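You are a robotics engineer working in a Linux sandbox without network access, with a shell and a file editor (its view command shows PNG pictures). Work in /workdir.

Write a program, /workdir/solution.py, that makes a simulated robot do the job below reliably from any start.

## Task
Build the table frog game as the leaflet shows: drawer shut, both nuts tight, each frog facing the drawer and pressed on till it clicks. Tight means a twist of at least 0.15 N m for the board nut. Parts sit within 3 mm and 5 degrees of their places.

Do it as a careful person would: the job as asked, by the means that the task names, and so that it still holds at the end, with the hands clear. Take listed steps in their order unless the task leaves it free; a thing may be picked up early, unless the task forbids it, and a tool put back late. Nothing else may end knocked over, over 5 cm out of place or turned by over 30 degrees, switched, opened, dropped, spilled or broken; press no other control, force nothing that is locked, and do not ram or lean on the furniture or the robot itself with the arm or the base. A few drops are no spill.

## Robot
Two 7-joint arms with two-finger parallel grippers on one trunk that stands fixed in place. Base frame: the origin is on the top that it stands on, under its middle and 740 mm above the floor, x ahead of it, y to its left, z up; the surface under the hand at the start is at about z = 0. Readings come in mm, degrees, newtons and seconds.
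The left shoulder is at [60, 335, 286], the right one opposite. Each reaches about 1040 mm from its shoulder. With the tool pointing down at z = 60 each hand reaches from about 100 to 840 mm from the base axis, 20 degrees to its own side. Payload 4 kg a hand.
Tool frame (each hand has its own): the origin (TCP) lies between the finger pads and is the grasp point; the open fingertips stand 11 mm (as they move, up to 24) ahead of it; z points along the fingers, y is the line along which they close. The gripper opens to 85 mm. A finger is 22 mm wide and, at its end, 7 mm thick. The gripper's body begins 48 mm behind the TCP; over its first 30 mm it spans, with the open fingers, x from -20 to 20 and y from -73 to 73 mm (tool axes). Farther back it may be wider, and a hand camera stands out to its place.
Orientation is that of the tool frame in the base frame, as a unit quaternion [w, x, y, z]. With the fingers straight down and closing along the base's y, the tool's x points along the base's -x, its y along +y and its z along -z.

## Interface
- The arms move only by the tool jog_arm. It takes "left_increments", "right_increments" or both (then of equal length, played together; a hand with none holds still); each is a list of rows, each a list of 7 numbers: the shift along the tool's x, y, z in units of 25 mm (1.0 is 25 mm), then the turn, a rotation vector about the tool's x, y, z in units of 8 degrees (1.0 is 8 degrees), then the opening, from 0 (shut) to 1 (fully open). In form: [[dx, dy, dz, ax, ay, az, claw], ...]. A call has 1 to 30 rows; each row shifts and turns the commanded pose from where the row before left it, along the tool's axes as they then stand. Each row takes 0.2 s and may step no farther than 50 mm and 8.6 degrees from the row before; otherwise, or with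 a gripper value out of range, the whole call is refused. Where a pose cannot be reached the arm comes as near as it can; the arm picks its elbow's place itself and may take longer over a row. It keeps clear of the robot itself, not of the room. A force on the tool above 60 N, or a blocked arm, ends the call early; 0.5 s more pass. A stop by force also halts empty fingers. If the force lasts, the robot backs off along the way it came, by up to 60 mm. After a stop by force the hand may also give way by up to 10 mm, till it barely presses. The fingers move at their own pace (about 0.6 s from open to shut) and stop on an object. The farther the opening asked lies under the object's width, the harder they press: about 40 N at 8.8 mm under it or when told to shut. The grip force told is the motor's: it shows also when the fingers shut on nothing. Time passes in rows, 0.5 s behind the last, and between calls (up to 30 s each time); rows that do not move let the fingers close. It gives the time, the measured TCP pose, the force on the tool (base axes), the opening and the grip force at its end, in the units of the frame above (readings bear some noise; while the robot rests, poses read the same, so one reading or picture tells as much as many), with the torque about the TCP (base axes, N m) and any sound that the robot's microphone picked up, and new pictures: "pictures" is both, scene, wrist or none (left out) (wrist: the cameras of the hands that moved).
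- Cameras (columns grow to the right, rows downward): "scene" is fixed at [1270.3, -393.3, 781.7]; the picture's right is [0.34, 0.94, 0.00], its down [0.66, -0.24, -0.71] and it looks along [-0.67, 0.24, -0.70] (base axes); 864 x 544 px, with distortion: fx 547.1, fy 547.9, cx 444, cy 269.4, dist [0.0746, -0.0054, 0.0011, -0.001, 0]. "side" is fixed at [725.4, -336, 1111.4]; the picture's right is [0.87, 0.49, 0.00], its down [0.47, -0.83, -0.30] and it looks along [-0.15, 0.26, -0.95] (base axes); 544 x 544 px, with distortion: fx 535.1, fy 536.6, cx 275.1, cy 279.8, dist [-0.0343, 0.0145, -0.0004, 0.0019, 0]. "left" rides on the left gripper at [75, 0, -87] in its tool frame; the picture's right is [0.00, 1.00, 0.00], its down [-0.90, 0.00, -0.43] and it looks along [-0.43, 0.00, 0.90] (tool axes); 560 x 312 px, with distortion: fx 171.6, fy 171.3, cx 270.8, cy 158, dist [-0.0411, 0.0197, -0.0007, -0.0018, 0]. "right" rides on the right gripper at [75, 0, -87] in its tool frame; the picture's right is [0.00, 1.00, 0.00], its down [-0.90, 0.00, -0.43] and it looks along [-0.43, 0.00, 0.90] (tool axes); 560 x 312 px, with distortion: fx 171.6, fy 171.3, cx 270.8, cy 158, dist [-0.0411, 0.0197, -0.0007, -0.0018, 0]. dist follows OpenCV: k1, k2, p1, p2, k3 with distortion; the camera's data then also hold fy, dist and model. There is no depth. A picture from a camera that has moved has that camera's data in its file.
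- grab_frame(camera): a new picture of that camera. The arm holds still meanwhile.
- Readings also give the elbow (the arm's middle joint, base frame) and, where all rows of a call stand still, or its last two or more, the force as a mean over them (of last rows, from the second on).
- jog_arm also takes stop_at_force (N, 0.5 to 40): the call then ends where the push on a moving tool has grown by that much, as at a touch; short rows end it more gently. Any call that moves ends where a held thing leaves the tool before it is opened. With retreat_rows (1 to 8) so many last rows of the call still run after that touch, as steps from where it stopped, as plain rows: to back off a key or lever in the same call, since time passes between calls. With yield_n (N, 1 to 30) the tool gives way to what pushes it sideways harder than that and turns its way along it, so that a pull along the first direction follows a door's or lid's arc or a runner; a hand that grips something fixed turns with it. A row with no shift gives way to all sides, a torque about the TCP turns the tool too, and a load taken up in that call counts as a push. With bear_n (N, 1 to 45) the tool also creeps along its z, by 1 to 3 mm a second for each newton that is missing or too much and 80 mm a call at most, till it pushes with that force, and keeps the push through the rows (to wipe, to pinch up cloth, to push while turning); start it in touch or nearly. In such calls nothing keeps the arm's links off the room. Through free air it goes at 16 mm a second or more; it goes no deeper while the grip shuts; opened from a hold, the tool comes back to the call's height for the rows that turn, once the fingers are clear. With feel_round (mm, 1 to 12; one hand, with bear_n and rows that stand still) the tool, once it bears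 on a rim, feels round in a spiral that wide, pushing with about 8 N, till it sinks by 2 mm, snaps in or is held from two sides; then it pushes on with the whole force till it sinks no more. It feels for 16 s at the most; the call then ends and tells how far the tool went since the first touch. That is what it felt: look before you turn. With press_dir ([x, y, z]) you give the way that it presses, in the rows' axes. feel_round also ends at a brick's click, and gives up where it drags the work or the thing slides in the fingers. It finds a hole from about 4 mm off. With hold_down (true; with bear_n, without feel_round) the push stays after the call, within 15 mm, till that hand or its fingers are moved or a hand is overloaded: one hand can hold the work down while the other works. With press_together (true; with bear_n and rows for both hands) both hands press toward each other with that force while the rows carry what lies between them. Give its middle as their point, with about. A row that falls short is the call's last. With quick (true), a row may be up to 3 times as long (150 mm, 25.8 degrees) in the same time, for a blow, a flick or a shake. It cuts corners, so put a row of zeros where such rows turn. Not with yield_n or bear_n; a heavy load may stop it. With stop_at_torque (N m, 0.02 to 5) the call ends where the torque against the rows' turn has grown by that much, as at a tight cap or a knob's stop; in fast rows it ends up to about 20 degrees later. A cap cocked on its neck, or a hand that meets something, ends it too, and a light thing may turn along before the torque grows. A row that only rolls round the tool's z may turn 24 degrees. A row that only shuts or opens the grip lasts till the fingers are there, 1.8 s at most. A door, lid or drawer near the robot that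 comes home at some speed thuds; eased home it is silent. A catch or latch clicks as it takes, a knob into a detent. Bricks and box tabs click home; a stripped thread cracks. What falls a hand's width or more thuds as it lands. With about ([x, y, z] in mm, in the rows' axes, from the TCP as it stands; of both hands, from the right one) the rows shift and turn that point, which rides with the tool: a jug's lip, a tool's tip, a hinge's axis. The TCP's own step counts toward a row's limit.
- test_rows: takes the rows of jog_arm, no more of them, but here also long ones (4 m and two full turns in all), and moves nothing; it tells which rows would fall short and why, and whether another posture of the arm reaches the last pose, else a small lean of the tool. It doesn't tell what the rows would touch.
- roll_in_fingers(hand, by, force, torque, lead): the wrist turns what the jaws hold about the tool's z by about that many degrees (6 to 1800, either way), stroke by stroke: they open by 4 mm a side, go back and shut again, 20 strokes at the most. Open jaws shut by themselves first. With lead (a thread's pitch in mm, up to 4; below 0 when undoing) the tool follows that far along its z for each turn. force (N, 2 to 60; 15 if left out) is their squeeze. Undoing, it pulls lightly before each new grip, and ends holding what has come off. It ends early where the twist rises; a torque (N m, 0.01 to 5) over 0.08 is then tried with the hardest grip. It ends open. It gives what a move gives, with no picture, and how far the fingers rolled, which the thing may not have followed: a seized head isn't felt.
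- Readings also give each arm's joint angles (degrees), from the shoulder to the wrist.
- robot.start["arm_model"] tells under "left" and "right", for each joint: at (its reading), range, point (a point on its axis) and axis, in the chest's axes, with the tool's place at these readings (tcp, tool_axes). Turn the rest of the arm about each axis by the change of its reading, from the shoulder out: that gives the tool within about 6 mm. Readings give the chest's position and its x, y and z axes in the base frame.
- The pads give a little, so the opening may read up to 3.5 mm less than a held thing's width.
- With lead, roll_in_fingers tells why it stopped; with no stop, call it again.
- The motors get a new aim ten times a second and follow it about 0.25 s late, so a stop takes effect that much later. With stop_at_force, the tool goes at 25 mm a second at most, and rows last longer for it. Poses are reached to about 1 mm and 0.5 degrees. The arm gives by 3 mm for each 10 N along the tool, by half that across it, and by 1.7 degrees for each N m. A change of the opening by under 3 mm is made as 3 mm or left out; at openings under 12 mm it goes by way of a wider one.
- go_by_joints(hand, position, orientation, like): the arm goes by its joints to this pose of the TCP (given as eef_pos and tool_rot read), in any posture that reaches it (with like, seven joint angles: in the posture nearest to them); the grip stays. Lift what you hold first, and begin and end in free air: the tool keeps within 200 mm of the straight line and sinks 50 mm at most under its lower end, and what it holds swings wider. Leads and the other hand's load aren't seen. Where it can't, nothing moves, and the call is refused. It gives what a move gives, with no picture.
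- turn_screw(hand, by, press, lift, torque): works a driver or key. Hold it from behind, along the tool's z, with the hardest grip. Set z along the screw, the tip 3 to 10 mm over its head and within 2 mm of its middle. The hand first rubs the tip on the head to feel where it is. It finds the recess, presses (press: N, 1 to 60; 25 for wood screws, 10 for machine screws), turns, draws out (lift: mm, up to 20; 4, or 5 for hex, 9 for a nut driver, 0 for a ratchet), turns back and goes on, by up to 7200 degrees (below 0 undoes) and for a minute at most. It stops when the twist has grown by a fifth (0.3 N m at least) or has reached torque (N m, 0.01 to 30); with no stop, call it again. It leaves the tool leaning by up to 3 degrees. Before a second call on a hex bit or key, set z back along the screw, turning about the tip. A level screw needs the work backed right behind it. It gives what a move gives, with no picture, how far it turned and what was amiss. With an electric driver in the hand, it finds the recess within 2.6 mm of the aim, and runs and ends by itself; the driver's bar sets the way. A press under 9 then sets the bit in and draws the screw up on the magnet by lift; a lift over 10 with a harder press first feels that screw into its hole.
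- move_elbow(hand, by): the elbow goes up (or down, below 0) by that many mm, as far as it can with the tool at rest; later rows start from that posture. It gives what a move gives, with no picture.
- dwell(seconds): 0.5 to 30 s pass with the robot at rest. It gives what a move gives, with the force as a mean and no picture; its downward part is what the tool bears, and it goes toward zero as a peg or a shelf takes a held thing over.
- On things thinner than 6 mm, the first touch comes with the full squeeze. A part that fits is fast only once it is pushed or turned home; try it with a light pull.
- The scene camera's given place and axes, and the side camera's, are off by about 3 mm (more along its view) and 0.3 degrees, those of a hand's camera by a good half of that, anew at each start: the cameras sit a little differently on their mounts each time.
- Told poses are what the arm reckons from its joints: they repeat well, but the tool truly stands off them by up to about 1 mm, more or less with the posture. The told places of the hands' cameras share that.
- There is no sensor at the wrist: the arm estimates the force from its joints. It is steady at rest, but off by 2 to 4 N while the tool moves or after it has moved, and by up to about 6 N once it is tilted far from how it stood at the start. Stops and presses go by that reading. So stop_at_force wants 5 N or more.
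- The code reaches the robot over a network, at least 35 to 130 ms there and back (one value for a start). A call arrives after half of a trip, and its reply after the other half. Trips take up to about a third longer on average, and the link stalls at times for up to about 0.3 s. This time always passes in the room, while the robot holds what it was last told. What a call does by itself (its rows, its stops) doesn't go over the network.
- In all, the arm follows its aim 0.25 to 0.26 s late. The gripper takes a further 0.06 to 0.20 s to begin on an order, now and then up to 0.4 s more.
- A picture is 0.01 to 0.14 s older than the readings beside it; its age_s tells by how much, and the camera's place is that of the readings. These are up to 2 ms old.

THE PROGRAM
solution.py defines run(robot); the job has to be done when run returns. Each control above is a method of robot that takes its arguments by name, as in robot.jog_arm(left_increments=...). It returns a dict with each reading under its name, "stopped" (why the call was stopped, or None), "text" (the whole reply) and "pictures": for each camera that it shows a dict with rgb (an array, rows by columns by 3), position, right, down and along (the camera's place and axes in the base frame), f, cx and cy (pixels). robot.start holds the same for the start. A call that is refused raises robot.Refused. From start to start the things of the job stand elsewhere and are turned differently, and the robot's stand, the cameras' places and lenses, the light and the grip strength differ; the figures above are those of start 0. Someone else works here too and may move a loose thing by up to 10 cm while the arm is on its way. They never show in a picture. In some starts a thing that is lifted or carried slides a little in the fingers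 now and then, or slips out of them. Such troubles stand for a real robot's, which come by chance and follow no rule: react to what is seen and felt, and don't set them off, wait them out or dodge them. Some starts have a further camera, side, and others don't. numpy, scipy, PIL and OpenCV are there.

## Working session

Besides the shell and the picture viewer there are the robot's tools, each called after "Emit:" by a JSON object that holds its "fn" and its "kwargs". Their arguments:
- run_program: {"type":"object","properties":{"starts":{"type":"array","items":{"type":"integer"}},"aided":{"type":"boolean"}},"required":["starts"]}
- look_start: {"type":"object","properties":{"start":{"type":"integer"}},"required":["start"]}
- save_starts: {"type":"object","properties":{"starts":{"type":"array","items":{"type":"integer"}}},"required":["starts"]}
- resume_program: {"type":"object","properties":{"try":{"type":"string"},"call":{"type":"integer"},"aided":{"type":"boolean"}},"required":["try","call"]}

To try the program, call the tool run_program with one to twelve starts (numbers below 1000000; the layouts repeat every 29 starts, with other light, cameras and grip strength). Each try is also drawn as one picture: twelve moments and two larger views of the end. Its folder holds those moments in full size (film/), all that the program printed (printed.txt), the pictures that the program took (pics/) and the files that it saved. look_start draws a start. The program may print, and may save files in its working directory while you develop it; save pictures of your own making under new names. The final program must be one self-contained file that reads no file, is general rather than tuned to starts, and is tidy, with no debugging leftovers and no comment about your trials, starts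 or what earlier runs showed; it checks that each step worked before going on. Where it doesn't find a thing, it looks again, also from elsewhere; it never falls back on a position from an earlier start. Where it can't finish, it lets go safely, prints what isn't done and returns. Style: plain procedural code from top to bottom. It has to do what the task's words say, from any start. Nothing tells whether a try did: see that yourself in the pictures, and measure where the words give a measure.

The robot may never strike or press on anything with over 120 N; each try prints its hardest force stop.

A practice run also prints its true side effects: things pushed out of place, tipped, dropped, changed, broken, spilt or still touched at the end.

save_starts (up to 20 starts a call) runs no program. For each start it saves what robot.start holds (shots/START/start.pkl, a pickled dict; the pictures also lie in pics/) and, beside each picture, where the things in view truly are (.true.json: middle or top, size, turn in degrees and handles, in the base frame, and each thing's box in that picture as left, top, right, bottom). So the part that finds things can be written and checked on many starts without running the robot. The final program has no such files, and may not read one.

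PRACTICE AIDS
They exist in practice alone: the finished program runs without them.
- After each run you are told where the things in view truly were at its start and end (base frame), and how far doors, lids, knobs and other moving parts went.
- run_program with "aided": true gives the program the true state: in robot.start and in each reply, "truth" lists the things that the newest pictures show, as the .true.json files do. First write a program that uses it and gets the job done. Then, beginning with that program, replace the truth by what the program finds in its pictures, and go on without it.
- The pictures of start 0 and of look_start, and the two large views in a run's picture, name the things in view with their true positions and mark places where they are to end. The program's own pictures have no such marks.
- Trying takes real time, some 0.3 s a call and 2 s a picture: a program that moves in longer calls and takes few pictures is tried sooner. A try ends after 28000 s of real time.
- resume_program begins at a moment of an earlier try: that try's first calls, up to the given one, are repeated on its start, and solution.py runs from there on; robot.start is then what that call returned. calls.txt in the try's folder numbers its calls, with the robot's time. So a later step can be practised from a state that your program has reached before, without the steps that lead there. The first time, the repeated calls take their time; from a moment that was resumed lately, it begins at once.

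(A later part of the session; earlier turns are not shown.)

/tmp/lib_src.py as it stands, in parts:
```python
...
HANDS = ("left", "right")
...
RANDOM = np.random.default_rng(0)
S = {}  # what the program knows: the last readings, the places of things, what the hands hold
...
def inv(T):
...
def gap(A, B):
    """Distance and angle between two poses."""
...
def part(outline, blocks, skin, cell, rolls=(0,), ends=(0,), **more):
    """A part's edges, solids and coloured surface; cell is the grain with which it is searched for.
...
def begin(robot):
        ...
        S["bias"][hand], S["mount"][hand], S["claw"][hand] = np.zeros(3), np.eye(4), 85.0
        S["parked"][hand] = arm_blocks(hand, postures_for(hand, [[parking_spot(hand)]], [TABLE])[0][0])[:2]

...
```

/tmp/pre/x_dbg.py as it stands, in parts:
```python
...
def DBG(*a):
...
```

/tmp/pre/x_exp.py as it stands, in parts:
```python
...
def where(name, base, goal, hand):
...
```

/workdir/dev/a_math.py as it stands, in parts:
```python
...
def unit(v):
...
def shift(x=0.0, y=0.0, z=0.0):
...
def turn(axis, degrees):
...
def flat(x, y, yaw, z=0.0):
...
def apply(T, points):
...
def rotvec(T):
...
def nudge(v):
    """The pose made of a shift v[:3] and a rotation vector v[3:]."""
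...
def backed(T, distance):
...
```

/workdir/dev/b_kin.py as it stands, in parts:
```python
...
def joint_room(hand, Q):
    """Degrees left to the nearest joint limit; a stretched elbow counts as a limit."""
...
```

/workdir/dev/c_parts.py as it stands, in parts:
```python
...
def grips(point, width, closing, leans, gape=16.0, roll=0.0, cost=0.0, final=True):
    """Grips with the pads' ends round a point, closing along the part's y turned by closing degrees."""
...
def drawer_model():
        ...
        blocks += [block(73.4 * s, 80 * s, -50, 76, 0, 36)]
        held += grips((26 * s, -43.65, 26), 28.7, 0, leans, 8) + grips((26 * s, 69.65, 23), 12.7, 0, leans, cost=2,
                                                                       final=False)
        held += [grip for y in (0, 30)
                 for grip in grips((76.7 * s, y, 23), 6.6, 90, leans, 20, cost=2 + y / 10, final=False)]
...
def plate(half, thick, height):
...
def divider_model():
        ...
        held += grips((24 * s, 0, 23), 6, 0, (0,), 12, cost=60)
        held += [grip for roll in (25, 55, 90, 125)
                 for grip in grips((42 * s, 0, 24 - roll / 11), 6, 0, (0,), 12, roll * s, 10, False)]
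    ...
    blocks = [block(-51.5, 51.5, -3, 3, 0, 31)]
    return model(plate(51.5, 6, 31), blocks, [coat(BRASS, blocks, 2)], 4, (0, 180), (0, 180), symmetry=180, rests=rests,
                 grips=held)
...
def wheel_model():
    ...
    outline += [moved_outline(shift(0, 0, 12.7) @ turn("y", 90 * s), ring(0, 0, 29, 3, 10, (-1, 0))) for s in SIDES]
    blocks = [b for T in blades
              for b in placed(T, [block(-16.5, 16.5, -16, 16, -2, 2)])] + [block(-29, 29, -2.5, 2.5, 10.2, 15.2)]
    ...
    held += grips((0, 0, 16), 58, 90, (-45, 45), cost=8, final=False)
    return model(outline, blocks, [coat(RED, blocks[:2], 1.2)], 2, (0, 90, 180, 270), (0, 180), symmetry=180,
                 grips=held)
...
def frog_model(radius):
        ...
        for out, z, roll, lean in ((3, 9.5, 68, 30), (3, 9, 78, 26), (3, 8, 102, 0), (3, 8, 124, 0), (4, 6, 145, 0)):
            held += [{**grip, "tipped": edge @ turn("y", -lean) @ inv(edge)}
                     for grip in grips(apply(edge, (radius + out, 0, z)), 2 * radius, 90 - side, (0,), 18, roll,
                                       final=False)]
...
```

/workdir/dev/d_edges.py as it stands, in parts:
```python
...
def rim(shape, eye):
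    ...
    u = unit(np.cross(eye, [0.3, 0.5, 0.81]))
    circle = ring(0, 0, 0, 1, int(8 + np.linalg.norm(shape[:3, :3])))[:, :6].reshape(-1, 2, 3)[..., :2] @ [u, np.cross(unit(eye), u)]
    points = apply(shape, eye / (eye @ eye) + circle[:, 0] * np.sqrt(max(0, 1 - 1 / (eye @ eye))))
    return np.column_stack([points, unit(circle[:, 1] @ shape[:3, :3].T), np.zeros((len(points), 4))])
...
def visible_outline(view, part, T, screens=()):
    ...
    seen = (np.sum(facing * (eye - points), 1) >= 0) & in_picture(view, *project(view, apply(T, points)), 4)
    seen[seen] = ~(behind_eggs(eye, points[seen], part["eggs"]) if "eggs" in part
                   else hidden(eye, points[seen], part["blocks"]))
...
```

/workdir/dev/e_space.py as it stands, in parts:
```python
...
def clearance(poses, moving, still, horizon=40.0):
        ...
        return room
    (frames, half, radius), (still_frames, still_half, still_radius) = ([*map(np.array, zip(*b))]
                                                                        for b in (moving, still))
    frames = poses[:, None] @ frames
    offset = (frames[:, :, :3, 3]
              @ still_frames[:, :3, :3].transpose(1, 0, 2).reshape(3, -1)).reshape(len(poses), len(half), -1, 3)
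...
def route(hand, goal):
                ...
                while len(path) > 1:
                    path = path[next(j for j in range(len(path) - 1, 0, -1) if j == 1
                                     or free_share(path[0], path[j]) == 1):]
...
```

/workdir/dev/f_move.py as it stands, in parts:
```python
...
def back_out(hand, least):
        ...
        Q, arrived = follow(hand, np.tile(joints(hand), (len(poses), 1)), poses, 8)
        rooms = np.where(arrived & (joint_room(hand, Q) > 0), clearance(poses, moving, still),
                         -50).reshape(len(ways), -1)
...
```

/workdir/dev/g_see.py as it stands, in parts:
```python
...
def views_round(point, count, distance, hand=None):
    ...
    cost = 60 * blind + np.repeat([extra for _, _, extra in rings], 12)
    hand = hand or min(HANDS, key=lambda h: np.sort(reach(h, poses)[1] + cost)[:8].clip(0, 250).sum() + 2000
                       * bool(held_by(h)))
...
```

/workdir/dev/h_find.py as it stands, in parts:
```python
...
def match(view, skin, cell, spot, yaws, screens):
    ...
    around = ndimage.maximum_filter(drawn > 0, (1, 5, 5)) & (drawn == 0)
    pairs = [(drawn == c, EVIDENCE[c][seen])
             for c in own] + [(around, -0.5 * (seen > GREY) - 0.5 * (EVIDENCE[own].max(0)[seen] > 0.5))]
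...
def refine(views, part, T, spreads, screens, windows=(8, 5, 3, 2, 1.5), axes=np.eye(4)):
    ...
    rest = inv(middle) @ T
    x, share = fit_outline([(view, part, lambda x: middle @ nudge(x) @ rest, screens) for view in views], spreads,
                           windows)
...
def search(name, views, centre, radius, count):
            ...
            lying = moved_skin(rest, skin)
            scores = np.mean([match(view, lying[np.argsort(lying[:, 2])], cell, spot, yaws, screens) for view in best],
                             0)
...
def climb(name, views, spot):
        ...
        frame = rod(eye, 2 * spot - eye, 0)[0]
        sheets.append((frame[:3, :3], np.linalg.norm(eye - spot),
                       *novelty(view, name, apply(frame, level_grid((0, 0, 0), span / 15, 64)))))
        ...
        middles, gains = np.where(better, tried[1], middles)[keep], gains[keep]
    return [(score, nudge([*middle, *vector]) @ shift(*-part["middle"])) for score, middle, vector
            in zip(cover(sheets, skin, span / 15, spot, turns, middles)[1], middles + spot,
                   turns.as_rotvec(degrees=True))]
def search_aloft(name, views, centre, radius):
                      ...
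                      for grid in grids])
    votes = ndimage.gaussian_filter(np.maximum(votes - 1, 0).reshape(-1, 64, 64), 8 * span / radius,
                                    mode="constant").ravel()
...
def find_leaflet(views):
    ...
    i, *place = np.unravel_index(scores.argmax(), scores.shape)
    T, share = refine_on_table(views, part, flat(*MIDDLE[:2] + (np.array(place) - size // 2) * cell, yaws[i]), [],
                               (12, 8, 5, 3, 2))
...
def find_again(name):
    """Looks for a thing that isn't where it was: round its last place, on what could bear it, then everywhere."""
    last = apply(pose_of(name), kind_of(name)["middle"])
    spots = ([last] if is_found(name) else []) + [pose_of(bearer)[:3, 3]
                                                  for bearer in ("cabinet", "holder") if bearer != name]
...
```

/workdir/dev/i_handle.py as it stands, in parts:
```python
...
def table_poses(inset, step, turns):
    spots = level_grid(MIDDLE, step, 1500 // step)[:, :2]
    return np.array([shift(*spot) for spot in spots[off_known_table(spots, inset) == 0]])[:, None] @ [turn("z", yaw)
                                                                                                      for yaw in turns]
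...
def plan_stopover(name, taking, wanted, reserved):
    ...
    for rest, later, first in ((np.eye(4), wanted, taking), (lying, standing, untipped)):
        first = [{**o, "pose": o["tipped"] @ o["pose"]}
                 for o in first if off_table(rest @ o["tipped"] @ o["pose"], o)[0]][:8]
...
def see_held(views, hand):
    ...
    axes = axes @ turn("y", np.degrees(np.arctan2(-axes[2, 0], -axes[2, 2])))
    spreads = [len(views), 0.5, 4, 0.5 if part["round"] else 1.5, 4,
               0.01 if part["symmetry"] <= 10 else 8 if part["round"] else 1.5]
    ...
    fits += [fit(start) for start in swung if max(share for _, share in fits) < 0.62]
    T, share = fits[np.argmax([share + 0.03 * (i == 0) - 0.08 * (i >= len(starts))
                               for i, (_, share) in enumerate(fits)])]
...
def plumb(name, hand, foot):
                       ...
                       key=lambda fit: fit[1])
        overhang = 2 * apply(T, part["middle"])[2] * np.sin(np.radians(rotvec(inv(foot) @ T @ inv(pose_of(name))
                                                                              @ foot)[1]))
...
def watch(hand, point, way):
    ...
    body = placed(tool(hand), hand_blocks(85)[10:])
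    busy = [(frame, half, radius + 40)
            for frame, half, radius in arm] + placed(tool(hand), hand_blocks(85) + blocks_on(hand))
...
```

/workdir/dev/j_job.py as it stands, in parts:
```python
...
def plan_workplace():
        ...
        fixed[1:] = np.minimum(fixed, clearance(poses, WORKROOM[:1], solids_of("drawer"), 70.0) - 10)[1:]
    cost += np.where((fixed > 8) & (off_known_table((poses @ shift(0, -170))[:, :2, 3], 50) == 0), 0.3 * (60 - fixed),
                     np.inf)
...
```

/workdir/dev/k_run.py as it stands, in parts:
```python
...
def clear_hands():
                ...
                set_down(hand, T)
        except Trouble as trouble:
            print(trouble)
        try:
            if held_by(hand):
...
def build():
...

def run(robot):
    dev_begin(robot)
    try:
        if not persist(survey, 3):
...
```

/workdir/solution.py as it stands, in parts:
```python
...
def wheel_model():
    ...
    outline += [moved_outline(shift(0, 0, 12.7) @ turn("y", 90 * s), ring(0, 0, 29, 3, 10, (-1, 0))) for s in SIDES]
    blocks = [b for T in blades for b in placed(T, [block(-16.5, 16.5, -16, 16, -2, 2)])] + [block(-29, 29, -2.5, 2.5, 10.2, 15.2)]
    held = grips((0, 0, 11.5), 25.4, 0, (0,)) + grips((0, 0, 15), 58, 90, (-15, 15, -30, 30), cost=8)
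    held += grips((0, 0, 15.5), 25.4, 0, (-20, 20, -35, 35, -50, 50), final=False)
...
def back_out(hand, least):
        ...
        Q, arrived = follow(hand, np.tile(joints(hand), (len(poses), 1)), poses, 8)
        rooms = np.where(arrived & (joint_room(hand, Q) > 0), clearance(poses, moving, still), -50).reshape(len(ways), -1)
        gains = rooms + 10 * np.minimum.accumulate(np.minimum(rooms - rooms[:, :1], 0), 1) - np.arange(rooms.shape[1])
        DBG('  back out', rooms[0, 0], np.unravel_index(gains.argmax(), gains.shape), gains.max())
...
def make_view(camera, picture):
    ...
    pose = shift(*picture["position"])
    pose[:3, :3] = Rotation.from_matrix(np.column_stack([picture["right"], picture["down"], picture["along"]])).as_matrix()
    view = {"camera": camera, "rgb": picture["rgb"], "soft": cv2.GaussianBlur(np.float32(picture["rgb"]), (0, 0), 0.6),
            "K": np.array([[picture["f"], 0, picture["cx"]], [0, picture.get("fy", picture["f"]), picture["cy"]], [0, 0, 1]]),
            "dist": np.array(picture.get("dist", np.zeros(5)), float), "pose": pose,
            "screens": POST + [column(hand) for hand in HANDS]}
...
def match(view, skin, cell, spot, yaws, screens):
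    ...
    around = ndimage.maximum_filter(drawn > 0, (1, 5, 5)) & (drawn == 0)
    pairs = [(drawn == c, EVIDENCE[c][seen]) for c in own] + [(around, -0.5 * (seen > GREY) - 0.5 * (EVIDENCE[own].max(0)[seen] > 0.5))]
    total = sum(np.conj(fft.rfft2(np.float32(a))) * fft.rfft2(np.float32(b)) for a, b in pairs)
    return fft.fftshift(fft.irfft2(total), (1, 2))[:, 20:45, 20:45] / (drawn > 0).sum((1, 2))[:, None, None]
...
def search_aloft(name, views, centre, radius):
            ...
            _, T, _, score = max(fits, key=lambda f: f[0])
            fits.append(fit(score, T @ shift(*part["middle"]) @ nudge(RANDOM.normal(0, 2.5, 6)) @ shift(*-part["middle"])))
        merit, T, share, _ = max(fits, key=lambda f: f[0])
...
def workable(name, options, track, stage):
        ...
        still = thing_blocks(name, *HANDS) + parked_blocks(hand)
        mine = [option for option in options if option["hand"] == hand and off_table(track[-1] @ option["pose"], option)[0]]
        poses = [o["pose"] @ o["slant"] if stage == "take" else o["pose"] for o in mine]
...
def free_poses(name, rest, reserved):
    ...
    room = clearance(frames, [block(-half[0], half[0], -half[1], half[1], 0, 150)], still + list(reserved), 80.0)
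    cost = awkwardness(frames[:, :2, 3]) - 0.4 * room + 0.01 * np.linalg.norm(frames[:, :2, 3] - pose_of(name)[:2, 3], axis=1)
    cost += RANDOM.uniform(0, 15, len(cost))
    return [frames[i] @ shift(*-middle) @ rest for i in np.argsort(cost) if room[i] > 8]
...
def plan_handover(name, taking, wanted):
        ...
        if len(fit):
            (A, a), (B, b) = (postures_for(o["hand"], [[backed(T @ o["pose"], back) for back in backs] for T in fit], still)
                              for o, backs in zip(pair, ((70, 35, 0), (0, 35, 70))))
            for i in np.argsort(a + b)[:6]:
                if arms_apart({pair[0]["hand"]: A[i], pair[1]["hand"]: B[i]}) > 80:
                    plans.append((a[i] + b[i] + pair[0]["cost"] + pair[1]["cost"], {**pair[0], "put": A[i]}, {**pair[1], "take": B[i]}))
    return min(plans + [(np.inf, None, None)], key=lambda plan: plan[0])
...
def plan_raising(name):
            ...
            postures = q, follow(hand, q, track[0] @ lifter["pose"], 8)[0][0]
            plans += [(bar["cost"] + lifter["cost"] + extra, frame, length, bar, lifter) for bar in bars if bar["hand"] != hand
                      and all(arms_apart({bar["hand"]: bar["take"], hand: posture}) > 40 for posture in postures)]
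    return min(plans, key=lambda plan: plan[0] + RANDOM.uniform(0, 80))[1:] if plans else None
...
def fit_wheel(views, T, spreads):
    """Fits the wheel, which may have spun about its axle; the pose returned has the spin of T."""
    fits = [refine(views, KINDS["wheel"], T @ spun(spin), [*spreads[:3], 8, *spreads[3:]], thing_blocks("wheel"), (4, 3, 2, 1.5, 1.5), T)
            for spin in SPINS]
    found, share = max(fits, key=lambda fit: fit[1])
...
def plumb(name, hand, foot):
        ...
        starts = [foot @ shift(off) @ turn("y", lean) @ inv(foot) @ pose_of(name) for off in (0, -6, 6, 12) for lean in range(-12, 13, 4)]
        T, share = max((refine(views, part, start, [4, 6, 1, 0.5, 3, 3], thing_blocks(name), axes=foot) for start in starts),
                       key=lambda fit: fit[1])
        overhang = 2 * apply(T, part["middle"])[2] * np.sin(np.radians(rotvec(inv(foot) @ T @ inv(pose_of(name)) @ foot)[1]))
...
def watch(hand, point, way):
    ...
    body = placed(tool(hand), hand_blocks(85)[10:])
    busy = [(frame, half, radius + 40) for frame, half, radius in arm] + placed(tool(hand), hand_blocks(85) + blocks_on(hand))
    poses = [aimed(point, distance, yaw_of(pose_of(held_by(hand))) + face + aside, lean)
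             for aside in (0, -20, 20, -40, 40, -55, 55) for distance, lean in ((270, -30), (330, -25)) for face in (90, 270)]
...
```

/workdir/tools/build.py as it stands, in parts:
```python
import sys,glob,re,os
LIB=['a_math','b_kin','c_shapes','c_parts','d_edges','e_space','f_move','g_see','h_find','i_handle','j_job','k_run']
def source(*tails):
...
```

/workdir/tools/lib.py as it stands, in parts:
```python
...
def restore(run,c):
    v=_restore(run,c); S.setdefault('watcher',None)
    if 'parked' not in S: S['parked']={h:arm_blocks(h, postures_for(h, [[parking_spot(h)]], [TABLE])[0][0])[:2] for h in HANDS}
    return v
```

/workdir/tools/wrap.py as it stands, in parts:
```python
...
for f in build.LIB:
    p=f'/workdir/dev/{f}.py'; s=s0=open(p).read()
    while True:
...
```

```bash
cd /workdir && cp /tmp/pre/[a-k]_*.py dev/ && cat > /tmp/e2.py <<'E'
exec(open('/workdir/tools/ed.py').read())
def line(f,start,new):
    """replace the single line that starts (stripped) with start; new is indented like it"""
    p=f'/workdir/dev/{f}.py'; L=open(p).read().split('\n'); i=[k for k,l in enumerate(L) if l.strip().startswith(start)]
    assert len(i)==1,(f,start,i); ind=L[i[0]][:len(L[i[0]])-len(L[i[0]].lstrip())]
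    L[i[0]:i[0]+1]=[ind+x for x in new.split('\n')]; open(p,'w').write('\n'.join(L))
line('c_parts','held += grips((26 * s, -43.65','held += grips((26 * s, -43.65, 26), 28.7, 0, leans, 8)\nheld += grips((26 * s, 69.65, 23), 12.7, 0, leans, cost=2, final=False)')
line('c_parts','held += [grip for y in (0, 30)','for y in (0, 30):\n    held += grips((76.7 * s, y, 23), 6.6, 90, leans, 20, cost=2 + y / 10, final=False)')
line('c_parts','held += [grip for roll in (25','for roll in (25, 55, 90, 125):\n    held += grips((42 * s, 0, 24 - roll / 11), 6, 0, (0,), 12, roll * s, 10, False)')
line('c_parts','return model(plate(51.5','skin = [coat(BRASS, blocks, 2)]\nreturn model(plate(51.5, 6, 31), blocks, skin, 4, (0, 180), (0, 180), symmetry=180, rests=rests, grips=held)')
line('c_parts','blocks = [b for T in blades','blocks = [b for T in blades for b in placed(T, [block(-16.5, 16.5, -16, 16, -2, 2)])]\nblocks += [block(-29, 29, -2.5, 2.5, 10.2, 15.2)]')
line('c_parts','return model(outline, blocks, [coat(RED, blocks[:2]','skin = [coat(RED, blocks[:2], 1.2)]\nreturn model(outline, blocks, skin, 2, (0, 90, 180, 270), (0, 180), symmetry=180, grips=held)')
sub('c_parts','''            held += [{**grip, "tipped": edge @ turn("y", -lean) @ inv(edge)}
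                     for grip in grips(apply(edge, (radius + out, 0, z)), 2 * radius, 90 - side, (0,), 18, roll, final=False)]''',
'''            ways = grips(apply(edge, (radius + out, 0, z)), 2 * radius, 90 - side, (0,), 18, roll, final=False)
            held += [{**grip, "tipped": edge @ turn("y", -lean) @ inv(edge)} for grip in ways]''')
line('d_edges','circle = ring(0, 0, 0, 1','circle = ring(0, 0, 0, 1, int(8 + np.linalg.norm(shape[:3, :3])))[:, :6].reshape(-1, 2, 3)[..., :2]\ncircle = circle @ [u, np.cross(unit(eye), u)]')
line('d_edges','seen[seen] = ~(behind_eggs','if "eggs" in part:\n    seen[seen] = ~behind_eggs(eye, points[seen], part["eggs"])\nelse:\n    seen[seen] = ~hidden(eye, points[seen], part["blocks"])')
line('e_space','(frames, half, radius), (still','frames, half, radius = map(np.array, zip(*moving))\nstill_frames, still_half, still_radius = map(np.array, zip(*still))')
line('e_space','offset = (frames[:, :, :3, 3]','offset = frames[:, :, :3, 3] @ still_frames[:, :3, :3].transpose(1, 0, 2).reshape(3, -1)\noffset = offset.reshape(len(poses), len(half), -1, 3)')
line('e_space','path = path[next(','cuts = (j for j in range(len(path) - 1, 1, -1) if free_share(path[0], path[j]) == 1)\npath = path[next(cuts, 1):]')
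line('f_move','rooms = np.where(arrived','rooms = np.where(arrived & (joint_room(hand, Q) > 0), clearance(poses, moving, still), -50)\nrooms = rooms.reshape(len(ways), -1)')
line('g_see','pose[:3, :3] = Rotation','axes = np.column_stack([picture["right"], picture["down"], picture["along"]])\npose[:3, :3] = Rotation.from_matrix(axes).as_matrix()\nlens = [[picture["f"], 0, picture["cx"]], [0, picture.get("fy", picture["f"]), picture["cy"]], [0, 0, 1]]')
sub('g_see','''            "K": np.array([[picture["f"], 0, picture["cx"]], [0, picture.get("fy", picture["f"]), picture["cy"]], [0, 0, 1]]),
            "dist"''','''            "K": np.array(lens), "dist"''')
line('g_see','hand = hand or min(HANDS','if hand is None:\n    hand = min(HANDS, key=lambda h: (bool(held_by(h)), np.sort(reach(h, poses)[1] + cost)[:8].clip(0, 250).sum()))')
line('h_find','pairs = [(drawn == c','pairs = [(drawn == c, EVIDENCE[c][seen]) for c in own]\npairs += [(around, -0.5 * (seen > GREY) - 0.5 * (EVIDENCE[own].max(0)[seen] > 0.5))]')
line('h_find','x, share = fit_outline([(view, part, lambda x: middle','shots = [(view, part, lambda x: middle @ nudge(x) @ rest, screens) for view in views]\nx, share = fit_outline(shots, spreads, windows)')
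line('h_find','scores = np.mean([match(','lying = lying[np.argsort(lying[:, 2])]\nscores = np.mean([match(view, lying, cell, spot, yaws, screens) for view in best], 0)')
line('h_find','sheets.append((frame','worth, free = novelty(view, name, apply(frame, level_grid((0, 0, 0), span / 15, 64)))\nsheets.append((frame[:3, :3], np.linalg.norm(eye - spot), worth, free))')
sub('h_find','''    return [(score, nudge([*middle, *vector]) @ shift(*-part["middle"])) for score, middle, vector
            in zip(cover(sheets, skin, span / 15, spot, turns, middles)[1], middles + spot, turns.as_rotvec(degrees=True))]''',
'''    scores = cover(sheets, skin, span / 15, spot, turns, middles)[1]
    return [(score, nudge([*middle, *vector]) @ shift(*-part["middle"]))
            for score, middle, vector in zip(scores, middles + spot, turns.as_rotvec(degrees=True))]''')
line('h_find','votes = ndimage.gaussian_filter(np.maximum','votes = np.maximum(votes - 1, 0).reshape(-1, 64, 64)\nvotes = ndimage.gaussian_filter(votes, 8 * span / radius, mode="constant").ravel()')
line('h_find','fits.append(fit(score, T @ shift','change = shift(*part["middle"]) @ nudge(RANDOM.normal(0, 2.5, 6)) @ shift(*-part["middle"])\nfits.append(fit(score, T @ change))')
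line('h_find','T, share = refine_on_table(views, part, flat(*MIDDLE','T = flat(*MIDDLE[:2] + (np.array(place) - size // 2) * cell, yaws[i])\nT, share = refine_on_table(views, part, T, [], (12, 8, 5, 3, 2))')
sub('h_find','''    last = apply(pose_of(name), kind_of(name)["middle"])
''','')
line('h_find','spots = ([last] if is_found','spots = [apply(pose_of(name), kind_of(name)["middle"])] if is_found(name) else []\nspots += [pose_of(bearer)[:3, 3] for bearer in ("cabinet", "holder") if bearer != name]')
line('i_handle','mine = [option for option in options if','mine = [o for o in options if o["hand"] == hand and off_table(track[-1] @ o["pose"], o)[0]]')
line('i_handle','return np.array([shift(*spot) for spot in spots','spots = spots[off_known_table(spots, inset) == 0]\nreturn np.array([shift(*spot) for spot in spots])[:, None] @ [turn("z", yaw) for yaw in turns]')
sub('i_handle','''    cost = awkwardness(frames[:, :2, 3]) - 0.4 * room + 0.01 * np.linalg.norm(frames[:, :2, 3] - pose_of(name)[:2, 3], axis=1)
    cost += RANDOM.uniform(0, 15, len(cost))''','''    cost = awkwardness(frames[:, :2, 3]) - 0.4 * room + RANDOM.uniform(0, 15, len(frames))
    cost += 0.01 * np.linalg.norm(frames[:, :2, 3] - pose_of(name)[:2, 3], axis=1)''')
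line('i_handle','first = [{**o, "pose": o["tipped"]','first = [{**o, "pose": o["tipped"] @ o["pose"]} for o in first]\nfirst = [o for o in first if off_table(rest @ o["pose"], o)[0]][:8]')
sub('i_handle','''            (A, a), (B, b) = (postures_for(o["hand"], [[backed(T @ o["pose"], back) for back in backs] for T in fit], still)
                              for o, backs in zip(pair, ((70, 35, 0), (0, 35, 70))))
            for i in np.argsort(a + b)[:6]:
                if arms_apart({pair[0]["hand"]: A[i], pair[1]["hand"]: B[i]}) > 80:
                    plans.append((a[i] + b[i] + pair[0]["cost"] + pair[1]["cost"], {**pair[0], "put": A[i]}, {**pair[1], "take": B[i]}))''',
'''            first, then = pair
            A, a = postures_for(first["hand"], [[backed(T @ first["pose"], d) for d in (70, 35, 0)] for T in fit], still)
            B, b = postures_for(then["hand"], [[backed(T @ then["pose"], d) for d in (0, 35, 70)] for T in fit], still)
            costs = a + b + first["cost"] + then["cost"]
            for i in np.argsort(costs)[:6]:
                if arms_apart({first["hand"]: A[i], then["hand"]: B[i]}) > 80:
                    plans.append((costs[i], {**first, "put": A[i]}, {**then, "take": B[i]}))''')
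sub('i_handle','[[backed(T @ first["pose"], d) for d in (70, 35, 0)] for T in fit]','fit[:, None] @ [backed(first["pose"], d) for d in (70, 35, 0)]')
sub('i_handle','[[backed(T @ then["pose"], d) for d in (0, 35, 70)] for T in fit]','fit[:, None] @ [backed(then["pose"], d) for d in (0, 35, 70)]')
sub('i_handle','''            plans += [(bar["cost"] + lifter["cost"] + extra, frame, length, bar, lifter) for bar in bars if bar["hand"] != hand
                      and all(arms_apart({bar["hand"]: bar["take"], hand: posture}) > 40 for posture in ends)]''',
'''            for bar in bars:
                if bar["hand"] != hand and all(arms_apart({bar["hand"]: bar["take"], hand: end}) > 40 for end in ends):
                    plans.append((bar["cost"] + lifter["cost"] + extra, frame, length, bar, lifter))''')
sub('i_handle','''    fits = [refine(views, KINDS["wheel"], T @ spun(spin), [*spreads[:3], 8, *spreads[3:]], thing_blocks("wheel"), (4, 3, 2, 1.5, 1.5), T)
            for spin in SPINS]''','''    spreads, screens = [*spreads[:3], 8, *spreads[3:]], thing_blocks("wheel")
    fits = [refine(views, KINDS["wheel"], T @ spun(spin), spreads, screens, (4, 3, 2, 1.5, 1.5), T) for spin in SPINS]''')
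line('i_handle','spreads = [len(views), 0.5','roll, twist = (0.5, 8) if part["round"] else (1.5, 0.01 if part["symmetry"] <= 10 else 1.5)\nspreads = [len(views), 0.5, 4, roll, 4, twist]')
line('i_handle','T, share = fits[np.argmax([share + 0.03','merits = [share + 0.03 * (i == 0) - 0.08 * (i >= len(starts)) for i, (_, share) in enumerate(fits)]\nT, share = fits[np.argmax(merits)]')
sub('i_handle','''        T, share = max((refine(views, part, start, [4, 6, 1, 0.5, 3, 3], thing_blocks(name), axes=foot) for start in starts),
                       key=lambda fit: fit[1])''','''        fits = [refine(views, part, start, [4, 6, 1, 0.5, 3, 3], thing_blocks(name), axes=foot) for start in starts]
        T, share = max(fits, key=lambda fit: fit[1])''')
line('i_handle','overhang = 2 * apply(T','tilt = rotvec(inv(foot) @ T @ inv(pose_of(name)) @ foot)[1]\noverhang = 2 * apply(T, part["middle"])[2] * np.sin(np.radians(tilt))')
line('i_handle','busy = [(frame, half, radius + 40)','busy = [(frame, half, radius + 40) for frame, half, radius in arm]\nbusy += placed(tool(hand), hand_blocks(85) + blocks_on(hand))')
line('j_job','cost += np.where((fixed > 8)','fits = (fixed > 8) & (off_known_table((poses @ shift(0, -170))[:, :2, 3], 50) == 0)\ncost += np.where(fits, 0.3 * (60 - fixed), np.inf)')
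sub('k_run','''def run(robot):
''','''def run(robot):
    """Finds the parts, builds the game and takes the hands away."""
''')
E
python3 /tmp/e2.py && python3 tools/wrap.py; cat /tmp/b5.py; cat tools/mock.py | head -60
```

```text
exec(open('/workdir/tools/mock.py').read())
import time
m=mock('25_12',916,[916]); name='backboard'; part=KINDS[name]
_l=locate; locate=lambda *a,**k:None; see_held=lambda *a:None
_p=pick
def pick(n,o): m.width=o['width']; _p(n,o)
for T in (flat(700,230,45)@part['rests'][1], flat(760,90,100)@part['rests'][2],flat(250,0,10)@part['rests'][2]):
  put(name,T); m.width=None
  for i in range(5):
    t0=time.time()
    try: print(fetch(name,track_of(name))); let_go(S['things'][name]['on']); break
    except Trouble as t: print(t,P(pose_of(name)),'%.0f s'%(time.time()-t0)); S['lost'].clear()
m=mock('25_14',318,[318]); name='nut 1'; put(name,pose_of(name)@KINDS['nut']['rests'][1])
print(fetch(name,track_of(name)))
m=mock('25_15',97,[97]); 
try: slide_in('right','drawer')
except Trouble as t: print(t)
park('right')
exec(open('/workdir/tools/lib.py').read())
class Mock:
    """kinematic stand-in; pictures come from a list of stored views"""
    class Refused(Exception): pass
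    def __init__(s,views): s.views=views; s.start={'pictures':{}}; s.n=0; s.width=None
    def setq(s,h,q):
        T=forward(h,q)[2][0]; x,y,z,w=Rotation.from_matrix(T[:3,:3]).as_quat()
        S['now']={**S['now'],h+'_joint angles':q,h+'_eef_pos':T[:3,3]-S['bias'][h],h+'_tool_rot':[w,x,y,z],'stopped':None,h+'_ft_force':[0,0,0],h+'_grip_force':0}
        return S['now']
    def go_by_joints(s,hand,like,**k): return s.setq(hand,np.array(like))
    def jog_arm(s,**k):
        for h in HANDS:
            if h+'_increments' in k:
                q=joints(h); T=tool(h)
                for r in k[h+'_increments']:
                    assert np.linalg.norm(r[:3])*25<=50 and np.linalg.norm(r[3:6])*8<=8.6,r
                    T=T@nudge([*np.multiply(r[:3],25),*np.multiply(r[3:6],8)]); q=follow(h,q,T,6)[0][0]
                s.setq(h,q)
                if r[6]>0 or not held_by(h): S['now'][h+'_gripper_width']=r[6]*85 if r[6]>0 else s.width or 0
        return S['now']
    def roll_in_fingers(s,**k): return {**S['now'],'stopped':'twist'}
def mock(run,c,calls):
    restore(run,c); views=[V(run,'v%04d'%c) for c in calls]; m=Mock(views); S['robot']=m
    def lk(cam): m.n+=1; return views[m.n%len(views)]
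    globals()['look']=lk; return m
```

```bash
cd /workdir && python3 - <<'E'
exec(open('tools/ed.py').read())
sub('k_run','''        except Trouble as trouble:
            print(trouble)
            DBG('TROUBLE', trouble)''','''        except (Trouble, ValueError, IndexError) as trouble:  # the latter two: a fit or a plan had nothing to go on
            print(trouble)
            DBG('TROUBLE', trouble)''')
E
sed -i "s/.replace('print(f\"{trouble}\"\[:50\])','print(trouble)')//" tools/build.py
cat tools/lib.py | head -30; timeout 550 python3 /tmp/b5.py 2>&1 | grep -v '^ *[0-9.]* c' | tail -20
python3 - <<'E'
import sys,importlib.util,numpy as np
sys.path.insert(0,'/workdir/tools'); import build
new={}; exec(build.clean(),new)
old={}; exec(''.join(open(f'/workdir/bak/dev_030/{f}.py').read() for f in build.LIB),old)
def same(a,b):
    if isinstance(a,dict): return a.keys()==b.keys() and all(same(a[k],b[k]) for k in a)
    if isinstance(a,(list,tuple)): return len(a)==len(b) and all(map(same,a,b))
    return np.allclose(a,b)
print({k:same(new['KINDS'][k],old['KINDS'][k]) for k in old['KINDS']})
E
```

```text
import sys,pickle,glob,os,json
sys.path.insert(0,'/workdir/tools')
from mont import mont
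import build as builder
exec(compile(builder.source('x_dbg'),'/tmp/lib_src.py','exec')); open('/tmp/lib_src.py','w').write(builder.source('x_dbg'))
class Fake:
    class Refused(Exception): pass
def true_things(s):
    out={}
    for f in sorted(glob.glob(f'/workdir/shots/{s}/pics/*.true.json')):
        for t in json.load(open(f))['things']: out[(t['name'],tuple(t['centre']))]=t
    return list(out.values())
def load_start(s):
    r=Fake(); r.start=pickle.load(open(f'/workdir/shots/{s}/start.pkl','rb')); begin(r); things_from_truth(true_things(s)); return r
def rundir(run):
    a=str(run).split('_'); return glob.glob('/workdir/runs/%03d_start%s'%(int(a[0]),a[1] if len(a)>1 else '*'))[0]
def V(run,n):
    v=pickle.load(open(rundir(run)+f'/{n}.pkl','rb')); v['soft']=cv2.GaussianBlur(np.float32(v['rgb']),(0,0),0.6); return v
def names(run,pre): return [os.path.basename(f)[:-4] for f in sorted(glob.glob(rundir(run)+f'/{pre}*.pkl'))]
def draw(v,items=(),s=2,crop=None,pad=25,blocks=()):
    im=cv2.resize(v['rgb'][...,::-1],None,fx=s,fy=s,interpolation=cv2.INTER_CUBIC); allp=[]
    for it in items:
        part,T=it[:2]
        p,a=visible_outline(v,part,T,it[2] if len(it)>2 else ())
        if not len(p): continue
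        uv=project(v,apply(T,p))[0]; allp.append(uv)
        for q in uv: cv2.circle(im,(int((q[0]+.5)*s*16-8),int((q[1]+.5)*s*16-8)),14,(255,0,255),-1,cv2.LINE_AA,4)
    for fr,hf,r in blocks:
        hf=hf+r; o=cage(-hf[0],hf[0],-hf[1],hf[1],-hf[2],hf[2],1.5); uv,d=project(v,apply(fr,o[:,:3]))
        for q in uv[d>10]: cv2.circle(im,(int((q[0]+.5)*s),int((q[1]+.5)*s)),0,(0,255,0),-1)
Traceback (most recent call last):
  File "/tmp/b5.py", line 3, in <module>
    m=mock('25_12',916,[916]); name='backboard'; part=KINDS[name]
  File "<string>", line 23, in mock
  File "<string>", line 52, in restore
TypeError: parking_spot() missing 3 required positional arguments: 'x', 'y', and 'z'
{'cabinet': True, 'drawer': True, 'board': True, 'holder': True, 'divider': True, 'backboard': True, 'wheel': True, 'nut': True, 'big frog': True, 'small frog': True, 'leaflet': True}
```

```bash
cd /workdir && sed -i 's/parking_spot(hand)/parking_spot(hand,*PARKING[0])/; s/parking_spot(h)/parking_spot(h,*PARKING[0])/' tools/lib.py && timeout 550 python3 /tmp/b5.py 2>&1 | grep -v '^ *[0-9.]* c' | tail -20; grep -n "def restore" -A8 tools/lib.py
```

```text
the backboard had to be drawn into the open [725.3 84.7 4.0 | yaw 45.0 tilt 90.0] 3 s
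the backboard had to be stood up [733.7 76.3 0.0 | yaw 45.0 tilt 0.0] 3 s
right
the backboard had to be drawn into the open [677.0 158.9 4.0 | yaw 100.0 tilt 90.0] 2 s
the backboard had to be stood up [694.7 58.4 90.0 | yaw 147.3 tilt 90.0] 5 s
right
the backboard had to be stood up [263.2 -74.8 128.0 | yaw 10.0 tilt 0.0] 1 s
right
right
36:def restore(run,c):
37-    have=[int(n[1:]) for n in names(run,'v0')+names(run,'v1')]; c=max(h for h in have if h<=c)
38-    v=V(run,'v%04d'%c); S.update(v['S']); S['ground']=TABLE; S['log']=False
39-    if 'now' in v: S['now']=v['now']; return v
40-    S['now']={'t':0}
41-    for h in HANDS:
42-        side=1 if h=='left' else -1; T=v['tool'] if h==v['camera'] else flat(300, 450 * side, 180 + 30 * side, 430) @ DOWN
43-        x,y,z,w=Rotation.from_matrix(T[:3,:3]).as_quat()
44-        S['now'].update({h+'_eef_pos':T[:3,3]-S['bias'][h],h+'_tool_rot':[w,x,y,z],h+'_gripper_width':S['things'][held_by(h)]['grip']['width'] if held_by(h) else 85, h+'_joint angles':np.zeros(7)})
--
50:def restore(run,c):
51-    v=_restore(run,c); S.setdefault('watcher',None)
52-    if 'parked' not in S: S['parked']={h:arm_blocks(h, postures_for(h, [[parking_spot(h,*PARKING[0])]], [TABLE])[0][0])[:2] for h in HANDS}
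53-    return v
```

```bash
cd /workdir && cat > /tmp/b6.py <<'E'
exec(open('/workdir/tools/mock.py').read())
import time,symtable,builtins
src=builder.clean(); g={}; exec(src,g)
def walk(t):
    for s in t.get_symbols():
        if s.is_global() and s.is_referenced() and s.get_name() not in g and not hasattr(builtins,s.get_name()): print('UNDEFINED',t.get_name(),s.get_name())
    for c in t.get_children(): walk(c)
walk(symtable.symtable(src,'s','exec'))
ns=names('30_44','v0'); vs=[V('30_44',n) for n in ns[:7]]
m=mock('30_44',int(ns[45][1:]),[int(n[1:]) for n in ns[:7]])
T0=pose_of('leaflet'); print(find_leaflet(vs),gap(T0,pose_of('leaflet')))
for n in ('board','big frog'):
    print(n,[(round(a,2),gap(T,pose_of(n))) for a,T,_ in search(n,vs,MIDDLE,750,3)][:1])
    print(n,[(round(a,2),gap(T,pose_of(n))) for a,T,_ in search_aloft(n,vs,pose_of(n)[:3,3],100)][:1])
print(search('board',[],MIDDLE,750,3))
for n in ('nut 1','divider 1','board'):
    tk=takings(n,options_for(n)); print(n,len(tk),plan_handover(n,tk,options_for(n))[0],plan_stopover(n,tk,finals(n),())[0])
print(len(views_round(pose_of('board')[:3,3],2,200)))
print(plan_workplace()[1:])
S['robot'].grab_frame=None
note_place('divider 1'); note_place('nut 1'); note_place('drawer'); print(S['things']['divider 1']['on'])
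import pickle
class R: pass
r=R(); r.start=pickle.load(open(sorted(glob.glob('/workdir/shots/*/start.pkl'))[0],'rb')); g['begin'](r); v=g['make_view']('left',r.start['pictures']['left']); print(v['K'])
E
timeout 550 python3 /tmp/b6.py 2>&1 | grep -v '^ *[0-9.]* c' | tail -30
```

```text
UNDEFINED top z
UNDEFINED top x
True (0.41748446725690674, 0.07993255182700865)
board [(np.float64(0.95), (0.28555272596717285, 0.0062348725945492785))]
board [(np.float64(0.94), (2.1602239775019982, 1.0916866688039581))]
big frog [(np.float64(0.87), (0.4104367320413831, 0.4782451321586038))]
big frog [(np.float64(0.8), (2.015592630785097, 23.200699939092136))]
[]
nut 1 98 39.01368492026108 20.52805025175811
divider 1 26 56.55784671573723 52.698586628478814
board 52 67.27157968859302 25.67093879603172
2
([], np.False_)
holder
[[171.6   0.  270.8]
 [  0.  171.3 158. ]
 [  0.    0.    1. ]]
```

```bash
cd /workdir && python3 tools/build.py clean && python3 -c "import solution" && wc solution.py && grep -n -i "DBG\|checkpoint\|true_\|truth\|pickle\|open(" solution.py; awk 'length>120' solution.py | wc -l; tail -45 solution.py; mkdir -p bak/clean && cp solution.py bak/clean/031.py
```

```text
  2475  16570 122162 solution.py
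0
            if held_by(hand):
                glide(hand, raised(tool(hand), -tool(hand)[2, 3]), pace=5, stop_at_force=7)
                let_go(hand)
            park(hand)
        except Trouble as trouble:
            print(trouble)


def persist(step, tries):
    """Repeats a step, after looking for what was lost, until it tells that it is done."""
    for _ in range(tries):
        try:
            find_lost()
            if step():
                return True
        except (Trouble, ValueError, IndexError) as trouble:  # the latter two: a fit or a plan had nothing to go on
            print(trouble)
            for name in filter(None, map(held_by, HANDS)):
                blame(S["things"][name]["grip"], 10)
    return False


def build():
    """Puts in, in the leaflet's order, each part that isn't in its place yet; then checks the whole."""
    steps = {"drawer": fit_drawer, "nut": fit_nut, "small frog": fit_frog, "big frog": fit_frog}
    for name in PLACES:
        step = steps.get(S["things"][name]["kind"], lower_in)
        if not persist(lambda: is_done(name) or step(name), 20):
            raise Stuck(f"the {name} doesn't get into its place")
    return check()


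def run(robot):
    """Finds the parts, builds the game and takes the hands away."""
    begin(robot)
    try:
        if not persist(survey, 3):
            raise Stuck("the parts aren't to be seen clearly")
        if not persist(build, 3):
            raise Stuck("not all parts stay in their places")
        print("The game is built.")
    except Stuck as reason:
        print(f"Not finished: {reason}. Not in place: {', '.join(name for name in PLACES if not is_done(name))}.")
    finally:
        clear_hands()
```

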